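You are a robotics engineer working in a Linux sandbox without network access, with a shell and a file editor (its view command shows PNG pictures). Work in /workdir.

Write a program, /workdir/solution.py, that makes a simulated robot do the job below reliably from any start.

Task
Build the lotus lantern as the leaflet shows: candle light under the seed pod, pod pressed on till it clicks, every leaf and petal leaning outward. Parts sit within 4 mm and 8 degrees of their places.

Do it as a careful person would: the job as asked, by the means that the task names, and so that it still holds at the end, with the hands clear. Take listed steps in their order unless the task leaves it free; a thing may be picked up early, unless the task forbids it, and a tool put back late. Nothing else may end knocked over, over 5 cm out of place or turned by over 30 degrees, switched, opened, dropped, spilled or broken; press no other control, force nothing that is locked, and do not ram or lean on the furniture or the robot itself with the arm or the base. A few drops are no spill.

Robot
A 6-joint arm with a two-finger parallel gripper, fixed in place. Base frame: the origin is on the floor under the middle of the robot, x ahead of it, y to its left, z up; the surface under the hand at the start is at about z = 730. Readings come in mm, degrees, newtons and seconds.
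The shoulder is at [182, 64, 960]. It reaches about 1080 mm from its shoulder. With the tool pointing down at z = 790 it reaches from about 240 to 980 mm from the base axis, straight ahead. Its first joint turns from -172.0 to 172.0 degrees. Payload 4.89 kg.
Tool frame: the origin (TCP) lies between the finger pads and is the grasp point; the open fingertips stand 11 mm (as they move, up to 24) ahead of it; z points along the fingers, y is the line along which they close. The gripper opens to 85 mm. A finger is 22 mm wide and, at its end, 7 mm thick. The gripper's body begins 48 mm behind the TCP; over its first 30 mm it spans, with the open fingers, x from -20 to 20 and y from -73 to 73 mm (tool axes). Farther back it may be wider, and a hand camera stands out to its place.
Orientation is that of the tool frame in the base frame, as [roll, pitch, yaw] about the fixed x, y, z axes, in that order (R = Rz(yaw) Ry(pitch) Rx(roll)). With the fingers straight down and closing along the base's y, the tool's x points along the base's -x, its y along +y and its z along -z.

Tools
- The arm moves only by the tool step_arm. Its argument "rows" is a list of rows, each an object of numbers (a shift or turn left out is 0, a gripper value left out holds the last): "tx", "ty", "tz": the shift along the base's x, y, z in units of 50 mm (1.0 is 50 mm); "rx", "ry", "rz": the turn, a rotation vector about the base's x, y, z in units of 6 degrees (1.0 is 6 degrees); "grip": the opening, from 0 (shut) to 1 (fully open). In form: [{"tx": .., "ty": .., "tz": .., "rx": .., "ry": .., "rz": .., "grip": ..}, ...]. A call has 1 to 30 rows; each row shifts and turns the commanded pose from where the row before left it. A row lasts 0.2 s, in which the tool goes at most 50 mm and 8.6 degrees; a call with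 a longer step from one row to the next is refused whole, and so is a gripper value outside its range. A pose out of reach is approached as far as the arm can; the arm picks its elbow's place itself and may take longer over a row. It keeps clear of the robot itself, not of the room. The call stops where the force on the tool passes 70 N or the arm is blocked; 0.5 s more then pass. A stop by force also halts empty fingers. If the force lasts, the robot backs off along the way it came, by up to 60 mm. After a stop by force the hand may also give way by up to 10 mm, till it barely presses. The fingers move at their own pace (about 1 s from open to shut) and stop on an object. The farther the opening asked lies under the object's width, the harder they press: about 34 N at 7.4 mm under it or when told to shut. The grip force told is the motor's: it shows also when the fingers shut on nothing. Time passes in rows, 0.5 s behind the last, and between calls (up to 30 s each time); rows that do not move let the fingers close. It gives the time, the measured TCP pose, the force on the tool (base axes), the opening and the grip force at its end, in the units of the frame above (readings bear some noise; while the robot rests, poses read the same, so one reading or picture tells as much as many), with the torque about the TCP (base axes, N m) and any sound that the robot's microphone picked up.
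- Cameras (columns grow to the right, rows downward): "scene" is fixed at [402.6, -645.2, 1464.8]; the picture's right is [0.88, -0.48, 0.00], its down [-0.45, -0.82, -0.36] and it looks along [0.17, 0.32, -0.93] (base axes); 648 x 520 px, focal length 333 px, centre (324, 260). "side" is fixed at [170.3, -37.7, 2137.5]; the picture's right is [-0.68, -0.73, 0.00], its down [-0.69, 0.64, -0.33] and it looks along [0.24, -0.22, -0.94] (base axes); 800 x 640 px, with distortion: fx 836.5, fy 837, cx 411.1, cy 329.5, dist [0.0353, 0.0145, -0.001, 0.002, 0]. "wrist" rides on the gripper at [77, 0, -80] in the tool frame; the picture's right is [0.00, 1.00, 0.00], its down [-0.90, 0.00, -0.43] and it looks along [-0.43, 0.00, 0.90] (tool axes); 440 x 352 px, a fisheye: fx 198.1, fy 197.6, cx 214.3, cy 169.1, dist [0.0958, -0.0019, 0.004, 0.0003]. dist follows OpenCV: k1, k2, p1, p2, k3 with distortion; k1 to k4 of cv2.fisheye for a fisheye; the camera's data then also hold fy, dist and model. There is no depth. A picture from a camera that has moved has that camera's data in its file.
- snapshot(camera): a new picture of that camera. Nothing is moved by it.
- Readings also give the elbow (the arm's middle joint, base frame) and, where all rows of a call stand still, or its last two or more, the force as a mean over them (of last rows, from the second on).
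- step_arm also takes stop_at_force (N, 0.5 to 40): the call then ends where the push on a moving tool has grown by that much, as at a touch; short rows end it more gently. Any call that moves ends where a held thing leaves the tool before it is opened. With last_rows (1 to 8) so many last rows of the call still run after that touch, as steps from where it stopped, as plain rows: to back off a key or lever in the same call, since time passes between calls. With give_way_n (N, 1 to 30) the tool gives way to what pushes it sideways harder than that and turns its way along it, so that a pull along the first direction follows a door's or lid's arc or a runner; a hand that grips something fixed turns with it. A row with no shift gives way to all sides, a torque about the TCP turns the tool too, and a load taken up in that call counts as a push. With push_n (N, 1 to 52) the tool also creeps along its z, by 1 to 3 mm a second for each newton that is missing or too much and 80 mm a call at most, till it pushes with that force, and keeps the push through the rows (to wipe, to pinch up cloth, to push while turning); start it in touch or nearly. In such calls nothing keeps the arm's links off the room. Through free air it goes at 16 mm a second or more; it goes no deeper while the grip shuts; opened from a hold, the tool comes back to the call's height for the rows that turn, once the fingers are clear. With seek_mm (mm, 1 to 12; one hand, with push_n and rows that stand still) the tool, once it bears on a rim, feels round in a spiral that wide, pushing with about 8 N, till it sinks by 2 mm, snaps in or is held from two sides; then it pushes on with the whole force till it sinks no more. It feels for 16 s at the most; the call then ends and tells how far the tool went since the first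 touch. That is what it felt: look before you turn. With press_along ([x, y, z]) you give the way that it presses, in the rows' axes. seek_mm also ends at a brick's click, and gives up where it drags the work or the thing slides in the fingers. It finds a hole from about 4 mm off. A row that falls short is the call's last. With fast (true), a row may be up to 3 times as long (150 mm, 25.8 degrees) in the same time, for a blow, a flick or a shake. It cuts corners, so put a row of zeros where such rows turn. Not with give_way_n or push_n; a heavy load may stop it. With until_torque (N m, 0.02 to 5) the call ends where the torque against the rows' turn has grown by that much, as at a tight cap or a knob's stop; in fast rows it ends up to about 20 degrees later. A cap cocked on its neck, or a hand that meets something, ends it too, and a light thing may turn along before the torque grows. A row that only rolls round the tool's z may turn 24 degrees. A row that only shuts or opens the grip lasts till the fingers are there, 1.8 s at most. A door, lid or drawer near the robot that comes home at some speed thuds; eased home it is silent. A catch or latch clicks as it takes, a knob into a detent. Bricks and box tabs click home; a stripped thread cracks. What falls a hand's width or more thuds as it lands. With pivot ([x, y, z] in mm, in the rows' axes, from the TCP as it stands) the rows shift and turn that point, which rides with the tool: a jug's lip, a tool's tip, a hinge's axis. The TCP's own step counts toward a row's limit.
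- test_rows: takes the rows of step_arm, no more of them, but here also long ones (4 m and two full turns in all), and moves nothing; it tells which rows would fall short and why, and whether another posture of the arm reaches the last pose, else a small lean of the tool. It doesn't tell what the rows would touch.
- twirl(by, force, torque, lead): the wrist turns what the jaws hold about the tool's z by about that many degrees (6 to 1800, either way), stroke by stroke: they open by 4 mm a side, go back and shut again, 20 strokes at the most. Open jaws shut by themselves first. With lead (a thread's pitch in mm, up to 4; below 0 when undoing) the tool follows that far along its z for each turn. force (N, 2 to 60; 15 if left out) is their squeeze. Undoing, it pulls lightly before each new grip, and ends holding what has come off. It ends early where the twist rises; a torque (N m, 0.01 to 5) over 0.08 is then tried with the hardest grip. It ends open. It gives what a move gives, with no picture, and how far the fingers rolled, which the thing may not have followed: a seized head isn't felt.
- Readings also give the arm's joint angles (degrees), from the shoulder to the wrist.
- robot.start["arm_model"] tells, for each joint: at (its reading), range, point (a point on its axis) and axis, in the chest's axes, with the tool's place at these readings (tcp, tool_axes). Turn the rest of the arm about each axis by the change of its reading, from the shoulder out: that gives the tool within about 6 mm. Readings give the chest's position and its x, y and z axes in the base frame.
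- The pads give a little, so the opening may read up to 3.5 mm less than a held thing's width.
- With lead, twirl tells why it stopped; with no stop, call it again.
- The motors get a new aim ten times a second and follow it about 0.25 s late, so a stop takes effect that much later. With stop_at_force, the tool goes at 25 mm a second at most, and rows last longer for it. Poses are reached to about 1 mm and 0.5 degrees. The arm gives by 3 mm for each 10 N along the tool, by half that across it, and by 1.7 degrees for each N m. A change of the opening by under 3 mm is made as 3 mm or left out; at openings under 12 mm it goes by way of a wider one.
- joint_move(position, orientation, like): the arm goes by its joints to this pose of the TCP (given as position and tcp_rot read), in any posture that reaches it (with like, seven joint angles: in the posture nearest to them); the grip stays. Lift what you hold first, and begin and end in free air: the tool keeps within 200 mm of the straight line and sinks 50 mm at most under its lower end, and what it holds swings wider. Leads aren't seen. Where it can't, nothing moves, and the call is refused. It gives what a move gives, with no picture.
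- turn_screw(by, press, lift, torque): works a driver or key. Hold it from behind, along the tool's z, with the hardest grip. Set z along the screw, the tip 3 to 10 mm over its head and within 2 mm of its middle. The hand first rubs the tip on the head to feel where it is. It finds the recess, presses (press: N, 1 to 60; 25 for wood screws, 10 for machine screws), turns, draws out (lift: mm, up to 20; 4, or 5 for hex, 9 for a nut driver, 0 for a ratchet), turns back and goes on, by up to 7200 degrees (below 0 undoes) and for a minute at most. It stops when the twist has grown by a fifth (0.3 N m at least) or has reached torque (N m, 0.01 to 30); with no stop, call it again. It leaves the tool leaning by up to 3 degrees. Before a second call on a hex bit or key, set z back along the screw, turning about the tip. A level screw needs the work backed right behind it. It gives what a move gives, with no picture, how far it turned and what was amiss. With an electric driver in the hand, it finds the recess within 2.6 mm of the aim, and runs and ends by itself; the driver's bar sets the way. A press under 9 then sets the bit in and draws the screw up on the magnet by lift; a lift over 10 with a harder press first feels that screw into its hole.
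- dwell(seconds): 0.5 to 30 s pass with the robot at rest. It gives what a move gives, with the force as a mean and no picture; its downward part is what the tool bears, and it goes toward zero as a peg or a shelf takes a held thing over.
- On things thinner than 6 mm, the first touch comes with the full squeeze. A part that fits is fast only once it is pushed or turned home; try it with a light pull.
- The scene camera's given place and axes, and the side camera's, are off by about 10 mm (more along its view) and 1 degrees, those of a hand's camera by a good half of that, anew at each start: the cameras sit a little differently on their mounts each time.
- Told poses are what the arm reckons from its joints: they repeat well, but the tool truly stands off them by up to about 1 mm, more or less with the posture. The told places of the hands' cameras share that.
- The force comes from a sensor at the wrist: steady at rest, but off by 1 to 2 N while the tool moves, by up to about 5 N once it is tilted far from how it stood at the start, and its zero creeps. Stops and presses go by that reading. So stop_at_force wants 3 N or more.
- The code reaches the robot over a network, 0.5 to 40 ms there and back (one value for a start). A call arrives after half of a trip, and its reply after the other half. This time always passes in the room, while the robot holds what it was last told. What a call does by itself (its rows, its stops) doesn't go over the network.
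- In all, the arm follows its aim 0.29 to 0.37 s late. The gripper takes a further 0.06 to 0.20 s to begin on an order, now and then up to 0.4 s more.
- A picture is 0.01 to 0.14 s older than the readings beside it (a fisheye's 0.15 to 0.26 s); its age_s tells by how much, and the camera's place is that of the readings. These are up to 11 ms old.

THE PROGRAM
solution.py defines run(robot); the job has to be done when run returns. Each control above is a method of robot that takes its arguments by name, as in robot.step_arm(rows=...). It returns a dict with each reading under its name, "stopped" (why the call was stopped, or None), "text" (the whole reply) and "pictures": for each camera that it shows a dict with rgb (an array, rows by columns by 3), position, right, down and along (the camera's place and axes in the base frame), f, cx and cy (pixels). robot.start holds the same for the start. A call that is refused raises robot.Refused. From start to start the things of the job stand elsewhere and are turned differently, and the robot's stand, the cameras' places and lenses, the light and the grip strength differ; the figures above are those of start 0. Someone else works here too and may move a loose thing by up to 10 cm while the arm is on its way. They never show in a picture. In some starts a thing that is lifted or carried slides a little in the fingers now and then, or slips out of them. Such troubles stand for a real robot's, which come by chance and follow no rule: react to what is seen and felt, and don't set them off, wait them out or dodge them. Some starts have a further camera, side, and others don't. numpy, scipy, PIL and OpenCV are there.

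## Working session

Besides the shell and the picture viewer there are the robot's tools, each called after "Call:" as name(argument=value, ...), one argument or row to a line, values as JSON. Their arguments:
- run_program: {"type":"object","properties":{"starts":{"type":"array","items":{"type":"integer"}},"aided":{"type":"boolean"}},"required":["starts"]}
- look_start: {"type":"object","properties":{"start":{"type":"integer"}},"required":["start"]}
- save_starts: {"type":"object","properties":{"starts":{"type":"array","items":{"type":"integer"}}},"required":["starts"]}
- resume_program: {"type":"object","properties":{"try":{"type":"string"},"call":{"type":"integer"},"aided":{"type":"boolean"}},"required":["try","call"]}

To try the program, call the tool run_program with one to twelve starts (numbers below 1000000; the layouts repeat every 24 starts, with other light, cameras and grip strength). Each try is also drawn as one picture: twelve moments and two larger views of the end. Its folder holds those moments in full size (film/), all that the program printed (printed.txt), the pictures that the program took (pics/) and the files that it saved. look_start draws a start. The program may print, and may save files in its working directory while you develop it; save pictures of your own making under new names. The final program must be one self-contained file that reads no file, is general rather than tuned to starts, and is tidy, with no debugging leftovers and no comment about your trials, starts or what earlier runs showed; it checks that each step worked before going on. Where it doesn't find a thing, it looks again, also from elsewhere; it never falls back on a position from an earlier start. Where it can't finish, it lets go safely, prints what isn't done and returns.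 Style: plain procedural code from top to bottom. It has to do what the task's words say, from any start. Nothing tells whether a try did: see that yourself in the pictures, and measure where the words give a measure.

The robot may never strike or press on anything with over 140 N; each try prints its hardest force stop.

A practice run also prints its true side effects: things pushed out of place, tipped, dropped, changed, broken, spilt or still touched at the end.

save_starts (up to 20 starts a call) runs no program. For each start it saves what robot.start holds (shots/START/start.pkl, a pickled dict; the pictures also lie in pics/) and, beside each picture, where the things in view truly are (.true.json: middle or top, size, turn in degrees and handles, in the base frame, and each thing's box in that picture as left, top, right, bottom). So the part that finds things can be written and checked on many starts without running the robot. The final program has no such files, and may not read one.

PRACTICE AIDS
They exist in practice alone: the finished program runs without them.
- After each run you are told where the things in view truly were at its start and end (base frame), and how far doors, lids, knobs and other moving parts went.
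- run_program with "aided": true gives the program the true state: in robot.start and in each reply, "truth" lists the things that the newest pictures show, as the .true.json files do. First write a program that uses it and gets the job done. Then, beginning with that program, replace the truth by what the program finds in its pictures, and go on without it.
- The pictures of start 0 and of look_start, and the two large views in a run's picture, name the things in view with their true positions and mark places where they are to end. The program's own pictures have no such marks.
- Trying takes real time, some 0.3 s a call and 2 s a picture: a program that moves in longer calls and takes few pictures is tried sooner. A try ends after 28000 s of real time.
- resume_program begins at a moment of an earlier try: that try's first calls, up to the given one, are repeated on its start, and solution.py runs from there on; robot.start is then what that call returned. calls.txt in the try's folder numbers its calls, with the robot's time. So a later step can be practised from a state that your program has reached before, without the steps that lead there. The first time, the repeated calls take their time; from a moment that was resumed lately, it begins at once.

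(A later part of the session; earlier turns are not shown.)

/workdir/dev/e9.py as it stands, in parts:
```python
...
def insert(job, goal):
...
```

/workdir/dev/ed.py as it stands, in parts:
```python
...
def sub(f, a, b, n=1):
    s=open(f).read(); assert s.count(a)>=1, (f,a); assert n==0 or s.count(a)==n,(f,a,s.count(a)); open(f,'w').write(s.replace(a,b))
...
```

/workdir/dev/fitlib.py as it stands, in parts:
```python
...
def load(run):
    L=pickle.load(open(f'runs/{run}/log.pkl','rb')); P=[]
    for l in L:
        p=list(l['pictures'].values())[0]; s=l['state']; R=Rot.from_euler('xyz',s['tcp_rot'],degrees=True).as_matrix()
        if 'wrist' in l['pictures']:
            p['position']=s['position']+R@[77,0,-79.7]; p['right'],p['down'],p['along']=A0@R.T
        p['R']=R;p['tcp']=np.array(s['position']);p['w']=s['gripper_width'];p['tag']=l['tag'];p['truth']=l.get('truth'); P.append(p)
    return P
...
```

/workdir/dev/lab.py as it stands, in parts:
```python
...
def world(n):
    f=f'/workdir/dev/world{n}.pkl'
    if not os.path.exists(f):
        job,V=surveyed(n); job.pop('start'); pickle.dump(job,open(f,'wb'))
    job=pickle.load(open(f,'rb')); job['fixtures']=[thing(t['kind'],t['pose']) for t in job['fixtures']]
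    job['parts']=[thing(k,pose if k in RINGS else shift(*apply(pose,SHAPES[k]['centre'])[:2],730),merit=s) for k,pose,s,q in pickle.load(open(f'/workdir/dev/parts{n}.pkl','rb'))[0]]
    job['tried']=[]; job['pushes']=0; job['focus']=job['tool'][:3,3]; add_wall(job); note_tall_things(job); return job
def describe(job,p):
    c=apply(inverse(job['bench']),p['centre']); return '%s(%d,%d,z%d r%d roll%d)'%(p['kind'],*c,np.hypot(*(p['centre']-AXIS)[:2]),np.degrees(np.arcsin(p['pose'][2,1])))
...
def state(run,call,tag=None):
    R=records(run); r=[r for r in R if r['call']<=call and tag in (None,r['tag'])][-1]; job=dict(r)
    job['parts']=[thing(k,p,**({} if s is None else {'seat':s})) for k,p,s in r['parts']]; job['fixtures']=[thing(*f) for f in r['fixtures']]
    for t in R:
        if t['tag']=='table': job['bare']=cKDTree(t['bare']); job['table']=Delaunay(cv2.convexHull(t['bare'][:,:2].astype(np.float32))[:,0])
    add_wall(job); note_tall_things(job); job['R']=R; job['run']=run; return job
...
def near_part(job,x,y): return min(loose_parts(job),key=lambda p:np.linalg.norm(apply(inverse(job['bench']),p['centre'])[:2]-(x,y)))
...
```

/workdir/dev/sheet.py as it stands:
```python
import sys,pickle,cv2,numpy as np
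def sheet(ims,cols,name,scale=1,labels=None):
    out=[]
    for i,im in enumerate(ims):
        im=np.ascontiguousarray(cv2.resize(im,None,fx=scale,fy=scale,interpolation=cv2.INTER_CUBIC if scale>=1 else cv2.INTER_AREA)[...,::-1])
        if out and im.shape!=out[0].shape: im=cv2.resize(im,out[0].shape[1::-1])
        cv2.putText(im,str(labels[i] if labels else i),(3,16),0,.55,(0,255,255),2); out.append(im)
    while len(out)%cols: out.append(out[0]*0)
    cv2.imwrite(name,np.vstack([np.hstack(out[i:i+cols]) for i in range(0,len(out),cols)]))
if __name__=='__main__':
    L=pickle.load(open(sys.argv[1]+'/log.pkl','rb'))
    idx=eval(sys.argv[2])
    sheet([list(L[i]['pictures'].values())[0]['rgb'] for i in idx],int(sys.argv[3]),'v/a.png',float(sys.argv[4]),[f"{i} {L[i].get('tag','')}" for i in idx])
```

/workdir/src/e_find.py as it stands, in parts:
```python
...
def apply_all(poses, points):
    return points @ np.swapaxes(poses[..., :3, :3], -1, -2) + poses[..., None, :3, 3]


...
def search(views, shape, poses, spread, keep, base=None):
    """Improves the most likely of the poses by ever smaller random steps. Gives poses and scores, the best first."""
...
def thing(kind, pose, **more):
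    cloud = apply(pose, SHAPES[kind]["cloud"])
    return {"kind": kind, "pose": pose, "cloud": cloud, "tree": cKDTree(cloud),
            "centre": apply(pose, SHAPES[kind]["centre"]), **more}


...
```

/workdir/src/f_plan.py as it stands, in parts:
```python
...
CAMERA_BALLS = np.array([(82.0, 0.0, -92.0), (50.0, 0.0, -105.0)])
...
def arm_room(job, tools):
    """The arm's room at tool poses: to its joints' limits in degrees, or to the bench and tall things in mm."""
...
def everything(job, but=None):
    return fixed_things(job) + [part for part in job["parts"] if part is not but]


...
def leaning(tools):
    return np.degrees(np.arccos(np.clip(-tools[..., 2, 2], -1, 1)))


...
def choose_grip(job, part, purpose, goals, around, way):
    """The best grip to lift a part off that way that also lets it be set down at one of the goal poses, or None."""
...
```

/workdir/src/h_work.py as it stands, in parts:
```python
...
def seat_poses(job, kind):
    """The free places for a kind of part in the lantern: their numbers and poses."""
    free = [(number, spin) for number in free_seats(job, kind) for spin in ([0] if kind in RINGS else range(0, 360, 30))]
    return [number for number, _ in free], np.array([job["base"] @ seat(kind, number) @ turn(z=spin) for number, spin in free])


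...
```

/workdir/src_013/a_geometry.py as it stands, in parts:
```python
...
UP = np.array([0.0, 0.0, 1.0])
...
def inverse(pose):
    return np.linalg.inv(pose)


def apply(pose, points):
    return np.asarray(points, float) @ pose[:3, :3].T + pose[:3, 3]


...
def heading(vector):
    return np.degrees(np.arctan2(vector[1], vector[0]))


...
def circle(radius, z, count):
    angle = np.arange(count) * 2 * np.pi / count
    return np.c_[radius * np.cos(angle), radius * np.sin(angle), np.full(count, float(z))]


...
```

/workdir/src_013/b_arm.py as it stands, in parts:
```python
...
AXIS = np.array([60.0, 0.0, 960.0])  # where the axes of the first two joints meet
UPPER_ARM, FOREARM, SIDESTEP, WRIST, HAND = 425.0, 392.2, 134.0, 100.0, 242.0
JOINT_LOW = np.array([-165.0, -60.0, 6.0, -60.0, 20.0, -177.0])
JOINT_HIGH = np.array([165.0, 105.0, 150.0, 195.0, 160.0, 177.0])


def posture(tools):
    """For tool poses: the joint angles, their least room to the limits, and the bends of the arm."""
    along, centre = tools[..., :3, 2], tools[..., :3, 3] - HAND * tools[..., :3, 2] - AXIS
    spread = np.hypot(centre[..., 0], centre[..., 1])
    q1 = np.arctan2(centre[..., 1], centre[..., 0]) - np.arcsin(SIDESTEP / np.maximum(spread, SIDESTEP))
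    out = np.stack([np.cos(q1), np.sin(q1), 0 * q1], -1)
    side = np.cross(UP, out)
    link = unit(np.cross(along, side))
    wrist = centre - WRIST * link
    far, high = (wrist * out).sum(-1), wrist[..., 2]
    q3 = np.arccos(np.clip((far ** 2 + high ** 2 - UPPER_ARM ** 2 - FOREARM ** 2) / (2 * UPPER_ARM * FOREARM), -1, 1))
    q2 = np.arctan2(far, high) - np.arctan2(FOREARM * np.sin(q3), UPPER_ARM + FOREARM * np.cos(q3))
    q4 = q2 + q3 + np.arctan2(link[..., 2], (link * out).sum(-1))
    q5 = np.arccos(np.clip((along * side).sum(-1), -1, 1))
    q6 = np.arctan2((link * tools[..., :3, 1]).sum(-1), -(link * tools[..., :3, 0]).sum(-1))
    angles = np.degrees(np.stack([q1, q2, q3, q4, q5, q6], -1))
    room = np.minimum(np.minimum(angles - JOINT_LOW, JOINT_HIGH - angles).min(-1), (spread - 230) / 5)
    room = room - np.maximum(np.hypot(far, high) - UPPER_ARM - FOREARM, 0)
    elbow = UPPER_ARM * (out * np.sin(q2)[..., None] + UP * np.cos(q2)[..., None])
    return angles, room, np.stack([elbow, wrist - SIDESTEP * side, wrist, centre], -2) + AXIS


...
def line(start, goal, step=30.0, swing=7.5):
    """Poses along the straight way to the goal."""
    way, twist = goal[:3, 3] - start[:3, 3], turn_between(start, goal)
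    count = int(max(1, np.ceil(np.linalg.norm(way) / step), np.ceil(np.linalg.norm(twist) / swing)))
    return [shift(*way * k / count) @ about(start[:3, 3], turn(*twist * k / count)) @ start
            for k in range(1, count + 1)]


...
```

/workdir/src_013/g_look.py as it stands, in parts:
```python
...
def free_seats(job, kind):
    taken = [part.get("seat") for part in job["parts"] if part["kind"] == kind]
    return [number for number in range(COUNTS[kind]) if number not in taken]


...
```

```bash
cd /workdir; cat > dev/t55.py <<'EOF'
from lab import *
import re,collections
bad,good,why=[],[],collections.Counter()
for s in (275,268):
    for P,t in pickle.load(open(f'/workdir/runs/017_start{s}/body.pkl','rb')):
        m=re.search(r'\(row (\d+): ([^;]*);',t)
        k=int(m[1])-1 if m else 30; why[m and m[2]]+=1
        good+=list(P[6:k])
        if m and 'body' in m[2] and k>6: bad.append(P[k])
bad,good=np.array(bad),np.array(good); print(why,len(bad),len(good))
pickle.dump((bad,good),open('/workdir/dev/body.pkl','wb'))
im=np.full((800,1200,3),255,np.uint8)
for i,loc in enumerate(([0,0,0],[0,0,-142],CAMERA_BALLS[0])):
    for T,c,r in ((good,(190,190,190),0),(bad,(255,0,0),2)):
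        X=apply_all(T,np.array([loc],float))[:,0]
        for x in X: cv2.circle(im,(int(i*400+80+x[0]*.7),int(400-x[1]*.7)),r,c if r==0 else (255,0,0) if x[2]<870-loc[2] else (0,0,255),-1)
    cv2.circle(im,(i*400+80,400),4,(0,0,0),-1)
cv2.imwrite('/workdir/v/body.png',im[...,::-1])
EOF
python3 dev/t55.py
```

```text
Counter({"the arm would meet the robot's body": 526, None: 333, 'joint 6 at its end (1 is at the shoulder)': 41}) 480 17122
```

View /workdir/v/body.png

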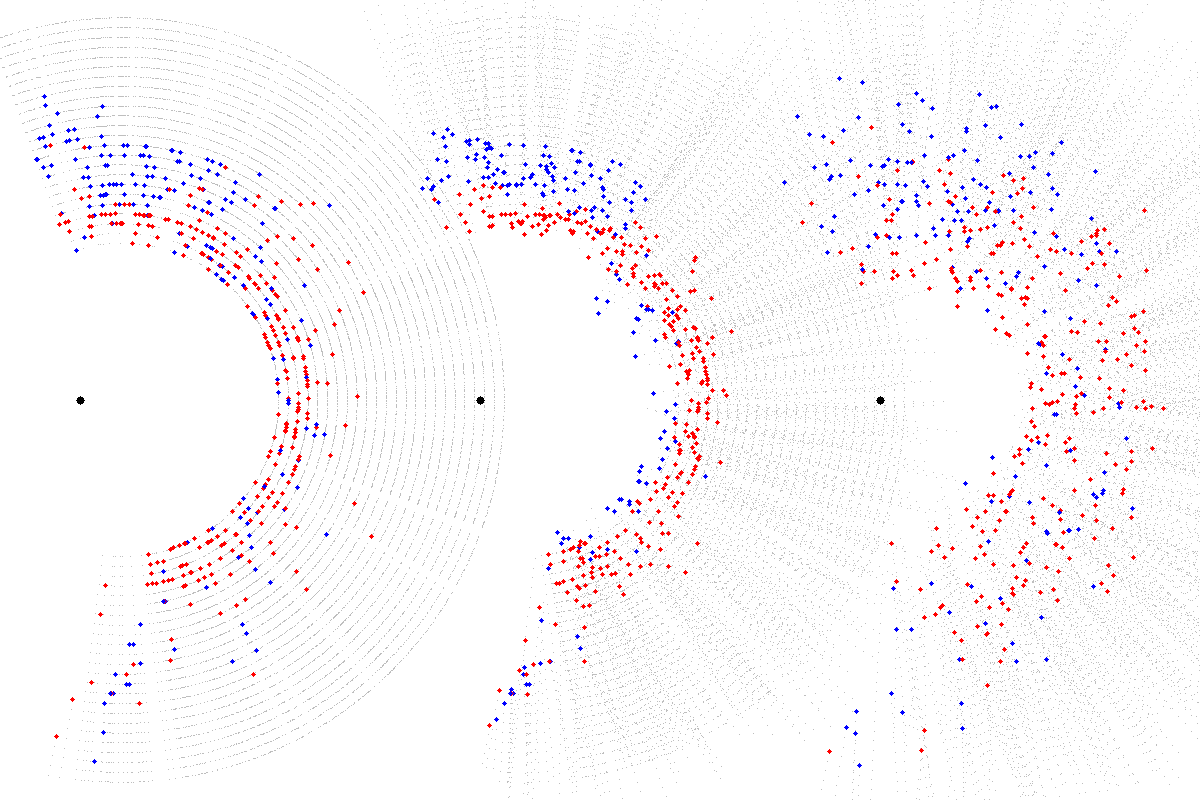

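```bash
cd /workdir; cat > dev/t56.py <<'EOF'
from lab import *
bad,good=pickle.load(open('/workdir/dev/body.pkl','rb'))
B,G=posture(bad)[0],posture(good)[0]
im=np.full((520,1200,3),255,np.uint8)
for (i,j),(x0,y0),off in (((0,1),(-140,-60),0),((2,3),(90,50),820)):
    for v in range(-140,300,20):
        if x0<=v<x0+(260 if i==0 else 100): cv2.line(im,(off+(v-x0)*3,0),(off+(v-x0)*3,520),(220,220,220)); cv2.putText(im,str(v),(off+(v-x0)*3,515),0,.35,(0,0,0))
        cv2.putText(im,str(v),(off,int(500-(v-y0)*(4.5 if i==0 else 3))),0,.35,(0,0,0))
    for A,c,r in ((G,(150,150,150),1),(B,(255,0,0),2)):
        for a in A: cv2.circle(im,(int(off+(a[i]-x0)*3),int(500-(a[j]-y0)*(4.5 if i==0 else 3))),r,c if r==1 or a[2]>143 else (0,0,255),-1)
cv2.imwrite('/workdir/v/body.png',im[...,::-1])
EOF
python3 dev/t56.py
```

```text
(no output)
```

View /workdir/v/body.png

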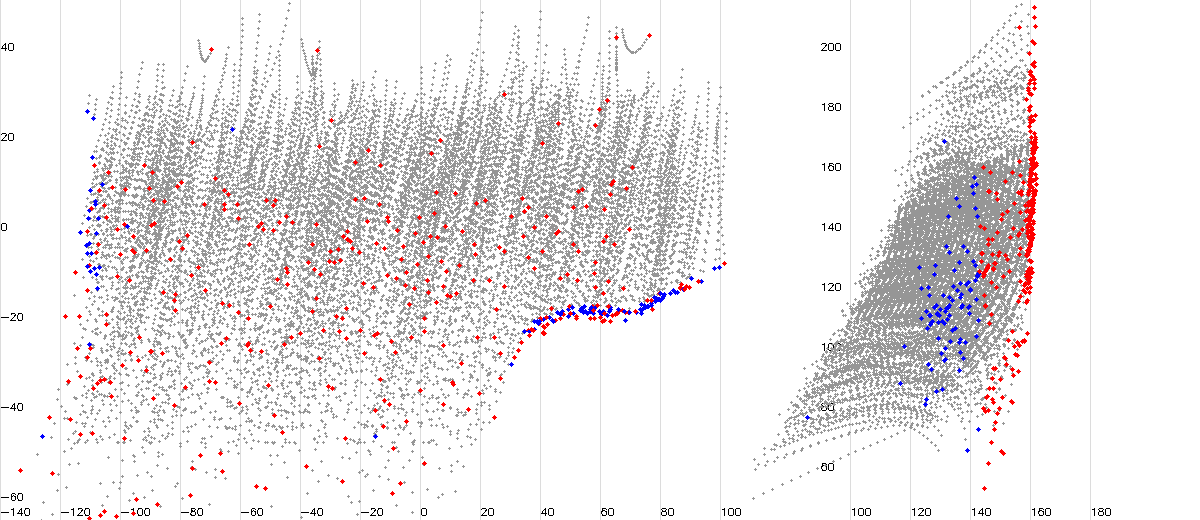

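```bash
cd /workdir; python3 - <<'EOF'
import glob,re
for f in sorted(glob.glob('runs/01[15]*/out.txt')):
    L=open(f).read().split('\n')
    for i,l in enumerate(L):
        m=re.search(r'^ *(\d+).*TASK (\S+ \S+ \S+) (\w+).* m(\d\.\d\d)',l)
        if m and 0<float(m[4])<1.12 and 'pod' not in l:
            nxt=' '.join(re.sub(r'^ *\d+ +\d+ +','',x)[:24] for x in L[i+1:i+6] if 'approach' in x or 'take' in x)
            print(f[5:8],f[14:17],m[1],m[2],m[3],m[4],nxt.replace('approach ','').replace('take ','')[:32])
EOF
```

```text
011 249 1448 white(159,-136,z10 r908 t69) fit 1.11 True q0.82 s1.0 True w 39.8
015 265 1487 white(247,444,z20 r840 t88) push 0.83 False q0.06 s0. True q0.04 s0.1
015 265 1496 white(247,444,z20 r840 t88) push 0.83 True q0.04 s0.1
015 265 1607 white(250,442,z22 r843 t86) push 0.81 False q0.04 s0. False q0.03 s0. 
015 265 1615 white(250,442,z22 r843 t86) push 0.81 False q0.03 s0. True q0.04 s0.2
015 265 1625 white(250,442,z22 r843 t86) push 0.81 True q0.04 s0.2
015 272 1274 white(266,444,z6 r838 t103) push 0.94 False q0.04 s1.
015 272 1375 white(246,429,z19 r817 t92) push 0.84 False q0.22 s1.
015 274 1098 white(-57,18,z64 r643 t50) push 1.02 True q0.72 s1.0
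015 274 1151 white(-56,17,z64 r644 t47) push 1.06 True q0.75 s0.5
015 275 1198 white(23,-190,z65 r729 t2) fit 1.04 True q0.59 s1.0 True w 40.8
015 275 1257 white(-429,308,z57 r176 t16) carry 0.81 !!  ["out of reach, appr False  
015 277 1307 white(-72,-96,z24 r661 t65) push 1.04 True q0.71 s0.7 True q0.81 s0.8
015 277 1345 white(-72,-90,z25 r657 t63) push 1.10 True q0.76 s0.9
015 277 1364 white(-73,-78,z23 r651 t59) push 1.01 True q0.41 s0.3 False q0.26 s0.
015 277 1383 white(-73,-78,z23 r651 t59) push 1.01 False q0.26 s0. True q0.97 s0.8 
015 277 1597 white(-76,-70,z19 r644 t59) push 1.07 True q0.80 s0.8 True q0.93 s0.7
015 277 1616 white(-76,-70,z19 r644 t59) push 1.07 True q0.93 s0.7 False q0.25 s0.
015 277 1635 white(-76,-70,z19 r644 t59) push 1.07 False q0.25 s0. True q0.37 s0.1
015 277 1643 white(-76,-70,z19 r644 t59) push 1.07 True q0.37 s0.1 True q0.72 s0.9
015 277 1662 white(-76,-70,z19 r644 t59) push 1.07 True q0.72 s0.9
015 279 1111 white(-73,18,z78 r561 t13) fit 1.00 True q0.70 s1.0 True w 40.5
015 279 1420 white(243,434,z13 r826 t103) push 1.01 False q0.06 s0. True q0.00 s0.2
015 279 1430 white(243,434,z13 r826 t103) push 1.01 True q0.00 s0.2 True q0.03 s0.2
015 279 1449 white(243,434,z13 r826 t103) push 1.01 True q0.03 s0.2 False q0.06 s0.
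015 279 1468 white(243,434,z13 r826 t103) push 1.01 False q0.06 s0. False q0.00 s0. 
015 279 1476 white(243,434,z13 r826 t103) push 1.01 False q0.00 s0. False q0.05 s0.
015 279 1486 white(243,434,z13 r826 t103) push 1.01 False q0.05 s0.
015 279 1600 white(247,432,z15 r829 t101) push 1.01 True q0.00 s0.1 False q0.09 s0.
015 279 1619 white(247,432,z15 r829 t101) push 1.01 False q0.09 s0. False q0.06 s0. 
015 279 1627 white(247,432,z15 r829 t101) push 1.01 False q0.06 s0. True q0.00 s0.1
015 279 1636 white(247,432,z15 r829 t101) push 1.01 True q0.00 s0.1
015 279 1729 white(-32,62,z84 r579 t48) push 0.86 True q0.67 s1.0 True q0.84 s1.0
```

```bash
cd /workdir; for f in runs/01[156]*/out.txt; do grep -m1 "parts" $f | sed 's/  */ /g' | cut -c1-150 | grep -v "parts 20 new \[\]"; done; cat > dev/t57.py <<'EOF'
from lab import *
for n in range(24):
    job=world(n)
    for p in job['parts']:
        d=min(cKDTree(f['cloud'][:,:2]).query(p['centre'][:2])[0] for f in job['fixtures'][:2])
        if p['merit']<1.2 or (p['kind']=='white' and d<45): print(n,describe(job,p),'%.2f d%d'%(p['merit'],d),end='; ')
EOF
python3 dev/t57.py; grep -h "parts.*new.*white(\(19\|2\)[0-9]*,[-0-9]*,z[0-9]* r[0-9]* t[0-9]*) \(0\|1.0\)" runs/015*/out.txt | grep -o "white([12][0-9][0-9],[^)]*) [01]\.[0-9]*" | sort -u | tr '\n' ' '
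```

```text
 40 51 parts 20 new ['pink(-82,253,z62 r502 t2) 0.93'] gone [] doubted 0
 40 52 parts 20 new ['pink(207,302,z9 r829 t58) 1.03'] gone [] doubted 0
 40 53 parts 20 new ['white(-109,-185,z65 r830 t3) 1.03'] gone [] doubted 0
 40 50 parts 20 new ['pink(156,325,z9 r722 t57) 1.06'] gone [] doubted 0
 40 50 parts 20 new ['pink(273,296,z9 r857 t57) 1.09', 'white(289,457,z11 r903 t93) 0.86'] gone [] doubted 0
 40 51 parts 20 new ['pink(157,325,z9 r722 t57) 1.05', 'pink(126,263,z64 r695 t2) 1.04', 'white(-63,-175,z67 r717 t2) 1.08'] gone [] doubted 0
1 pink(51,265,z63 r634 roll0) 1.20 d138; 1 white(161,64,z5 r785 roll1) 1.59 d27; 2 pink(230,347,z9 r906 roll0) 1.17 d19; 2 white(140,73,z6 r885 roll0) 1.68 d42; 2 white(-109,-185,z67 r831 roll-1) 1.14 d291; 3 pink(-81,253,z64 r503 roll0) 1.12 d264; 3 white(148,92,z6 r773 roll1) 1.66 d31; 4 pink(128,262,z64 r696 roll0) 1.19 d76; 4 pink(56,263,z63 r625 roll0) 1.17 d141; 4 pink(159,324,z9 r723 roll0) 1.13 d110; 4 white(182,-151,z31 r894 roll12) 1.24 d10; 4 white(-64,-175,z67 r718 roll-1) 1.15 d256; 5 white(158,-63,z6 r896 roll1) 1.62 d40; 6 candle(138,340,z12 r759 roll0) 1.18 d111; 6 pink(124,264,z64 r744 roll0) 1.18 d89; 6 pink(210,300,z8 r830 roll0) 1.11 d87; 8 pink(-92,264,z64 r491 roll0) 1.20 d293; 8 white(-200,-151,z6 r646 roll-4) 1.12 d398; 9 white(160,-136,z8 r908 roll-2) 1.22 d37; 10 white(169,35,z6 r841 roll1) 1.50 d28; 11 white(22,-191,z67 r729 roll-2) 1.14 d176; 11 white(173,-150,z5 r838 roll-2) 1.13 d25; 11 white(-180,-65,z9 r491 roll0) 1.12 d379; 12 pink(-206,321,z9 r405 roll0) 1.16 d416; 12 white(153,-27,z6 r851 roll0) 1.72 d42; 12 white(161,113,z6 r806 roll0) 1.65 d34; 12 white(226,-245,z6 r1025 roll0) 1.15 d34; 13 white(156,-44,z6 r842 roll-2) 1.81 d37; 14 white(156,-12,z6 r830 roll5) 1.60 d40; 16 pink(45,239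,z32 r715 roll0) 1.14 d153; 16 white(160,15,z5 r871 roll0) 1.74 d33; 16 white(162,-213,z5 r968 roll1) 1.46 d29; 17 pink(237,247,z9 r807 roll0) 1.10 d36; 17 white(79,-226,z12 r823 roll-25) 1.18 d120; 20 white(157,-106,z6 r916 roll0) 1.56 d41; 21 white(158,-182,z5 r951 roll0) 1.55 d38; 21 white(166,52,z5 r828 roll0) 1.50 d30; 22 white(64,-98,z6 r742 roll9) 1.11 d133; 23 pink(217,277,z9 r888 roll0) 1.10 d45; white(195,-121,z38 r865 t45) 0.81 white(213,-102,z54 r939 t37) 0.87 white(233,-100,z73 r955 t14) 0.87 white(235,410,z30 r824 t55) 0.85 white(243,434,z13 r826 t103) 1.01 white(246,429,z19 r817 t92) 0.84 white(247,432,z15 r829 t101) 1.01 white(247,444,z20 r840 t88) 0.83 white(250,442,z22 r843 t86) 0.81 white(261,406,z35 r882 t41) 0.84 white(266,444,z6 r838 t103) 0.94 white(268,429,z19 r839 t98) 0.93 white(288,456,z10 r901 t93) 0.89 white(289,457,z11 r903 t93) 0.86 
```

```bash
cd /workdir; cp -r src src_015; cat dev/ed.py; cat > /tmp/p1.py <<'EOF'
import sys; sys.path.insert(0,'/workdir/dev')
from ed import *
sub('b_arm','JOINT_LOW = np.array([-165.0, -60.0,','JOINT_LOW = np.array([-165.0, -60.0,')
sub('b_arm','''JOINT_HIGH = np.array([165.0, 105.0, 150.0, 195.0, 160.0, 177.0])
''','''JOINT_HIGH = np.array([165.0, 105.0, 150.0, 195.0, 160.0, 177.0])
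# For angles of the first joint, the least angle of the second that keeps the elbow clear of the robot's body.
BODY = (-125, -105, -103, 10, 35, 50, 72, 100, 140), (60, 35, -60, -60, -21, -17, -17, -7, 30)
''')
sub('b_arm','''    room = room - np.maximum(np.hypot(far, high) - UPPER_ARM - FOREARM, 0)
''','''    room = np.minimum(room, np.minimum(q2 - np.interp(q1, *np.radians(BODY)), 2.06 + 0.3 * q4 - q3) * np.degrees(1))
    room = room - np.maximum(np.hypot(far, high) - UPPER_ARM - FOREARM, 0)
''')
EOF
grep -n "TASK white" runs/015_start265/out.txt | sed 's/  */ /g' | cut -c1-110 | sed -n 1,22p
```

```text
import re
def sub(f, a, b, n=1):
    s=open(f).read(); assert s.count(a)>=1, (f,a); assert n==0 or s.count(a)==n,(f,a,s.count(a)); open(f,'w').write(s.replace(a,b))
def cut(f, start, end, new):
    s=open(f).read(); i=s.index(start); j=s.index(end,i+1) if end else len(s); open(f,'w').write(s[:i]+new+s[j:])
31: 160 224 TASK white(-170,12,z6 r511 t71) carry c1.3 w41 o56 lean3 t68 m1.67 cpu23
37: 187 269 TASK white(120,-54,z5 r794 t71) carry c2.1 w41 o56 lean4 t76T m1.76 cpu25
43: 213 310 TASK white(161,65,z6 r784 t72) carry c2.3 w14 o29 lean4 t76 m1.76 cpu27
89: 394 573 TASK white(44,-351,z7 r915 t71) carry c1.9 w41 o51 lean5 t76 m1.80 cpu41
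220: 875 1297 TASK white(-204,119,z6 r425 t71) fit c3.7 w41 o56 lean19 t52T m1.63 cpu80
230: 913 1353 TASK white(-343,-78,z6 r461 t71) fit c3.5 w41 o56 lean44 t27 m1.76 cpu81
240: 951 1410 TASK white(-351,-255,z6 r615 t72) fit c3.2 w41 o56 lean28 t44T m1.81 cpu82
250: 991 1474 TASK white(-231,-302,z6 r710 t71) carry c1.7 w41 o56 lean4 t68 m1.77 cpu85
256:1011 1501 TASK white(-294,-256,z6 r640 t72) fit c5.0 w41 o56 lean52 t20 m1.80 cpu86
261:1028 1530 TASK white(-278,-261,z6 r652 t72) carry c1.9 w41 o56 lean4 t76 m1.73 cpu87
267:1048 1557 TASK white(-344,-320,z6 r679 t71) carry c1.7 w41 o56 lean4 t68 m1.77 cpu88
273:1068 1589 TASK white(-265,-320,z6 r710 t71) carry c1.9 w41 o56 lean4 t68 m1.76 cpu90
279:1088 1616 TASK white(-283,-235,z6 r626 t72) carry c1.7 w41 o56 lean4 t76 m1.77 cpu91
285:1108 1646 TASK white(-287,-231,z6 r621 t71) carry c1.7 w41 o56 lean4 t68 m1.72 cpu92
291:1128 1674 TASK white(-350,-280,z6 r639 t71) fit c5.0 w41 o56 lean51 t20 m1.74 cpu93
302:1203 1792 TASK white(-184,-400,z6 r819 t72) fit c5.1 w41 o56 lean52 t20 m1.83 cpu115
324:1275 1898 TASK white(-104,-216,z18 r715 t72) carry c4.3 w41 o47 lean4 t68 m1.72 cpu132
330:1295 1928 TASK white(-232,-207,z6 r629 t72) carry c1.7 w41 o56 lean4 t76 m1.79 cpu135
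337:1312 1954 TASK white(-289,-186,z6 r581 t72) carry c1.7 w41 o56 lean3 t76 m1.80 cpu137
343:1332 1982 TASK white(-319,-128,z6 r515 t71) fit c5.0 w41 o56 lean51 t20 m1.70 cpu139
365:1487 2221 TASK white(247,444,z20 r840 t88) push [-10. 1.] n3 lean15 m0.83 cpu210
367:1496 2267 TASK white(247,444,z20 r840 t88) push [-10. 1.] n3 lean15 m0.83 cpu234
```

```bash
cd /workdir; sed -i "s#sub('b_arm'#sub('/workdir/src/b_arm.py'#" /tmp/p1.py; python3 /tmp/p1.py; cat > dev/t58.py <<'EOF'
from lab import *
bad,good=pickle.load(open('/workdir/dev/body.pkl','rb'))
print('bad room',np.sort(posture(bad)[1])[-14:],'good<1',(posture(good)[1]<1).mean())
for c in (991,1028,1048,1068,1088,1108,1295,1312):
    job=state('015_start265',c,'task'); p=near_part(job,*apply(inverse(job['bench']),thing(*job['part'])['centre'])[:2])
    f=choose_grip(job,p,'fit',seat_poses(job,'white')[1],everything(job,p),UP)
    print(c,free_seats(job,'white'),'head %.0f'%(heading(p['pose'][:3,2])-heading(p['centre']-AXIS)),f and (round(f['cost'],1),round(leaning(f['tool'])),arm_room(job,f['tool']).round()))
EOF
python3 dev/t58.py
```

```text
bad room [-0.14 -0.13 -0.12 -0.1  -0.03 -0.    0.04  0.1   0.13  0.82  0.85  3.79  7.05 13.32] good<1 0.15827590234785655
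991 [0, 2, 4] head -119 (np.float64(6.8), 60, np.float64(10.0))
1028 [0, 2, 4] head -62 None
1048 [0, 2, 4] head -109 (np.float64(6.6), 60, np.float64(12.0))
1068 [0, 2, 4] head 63 None
1088 [0, 2, 4] head 32 (np.float64(6.5), 60, np.float64(14.0))
1108 [0, 2, 4] head -117 (np.float64(7.8), 60, np.float64(11.0))
1295 [2, 4] head -93 (np.float64(6.5), 60, np.float64(14.0))
1312 [2, 4] head -71 (np.float64(6.6), 60, np.float64(13.0))
```

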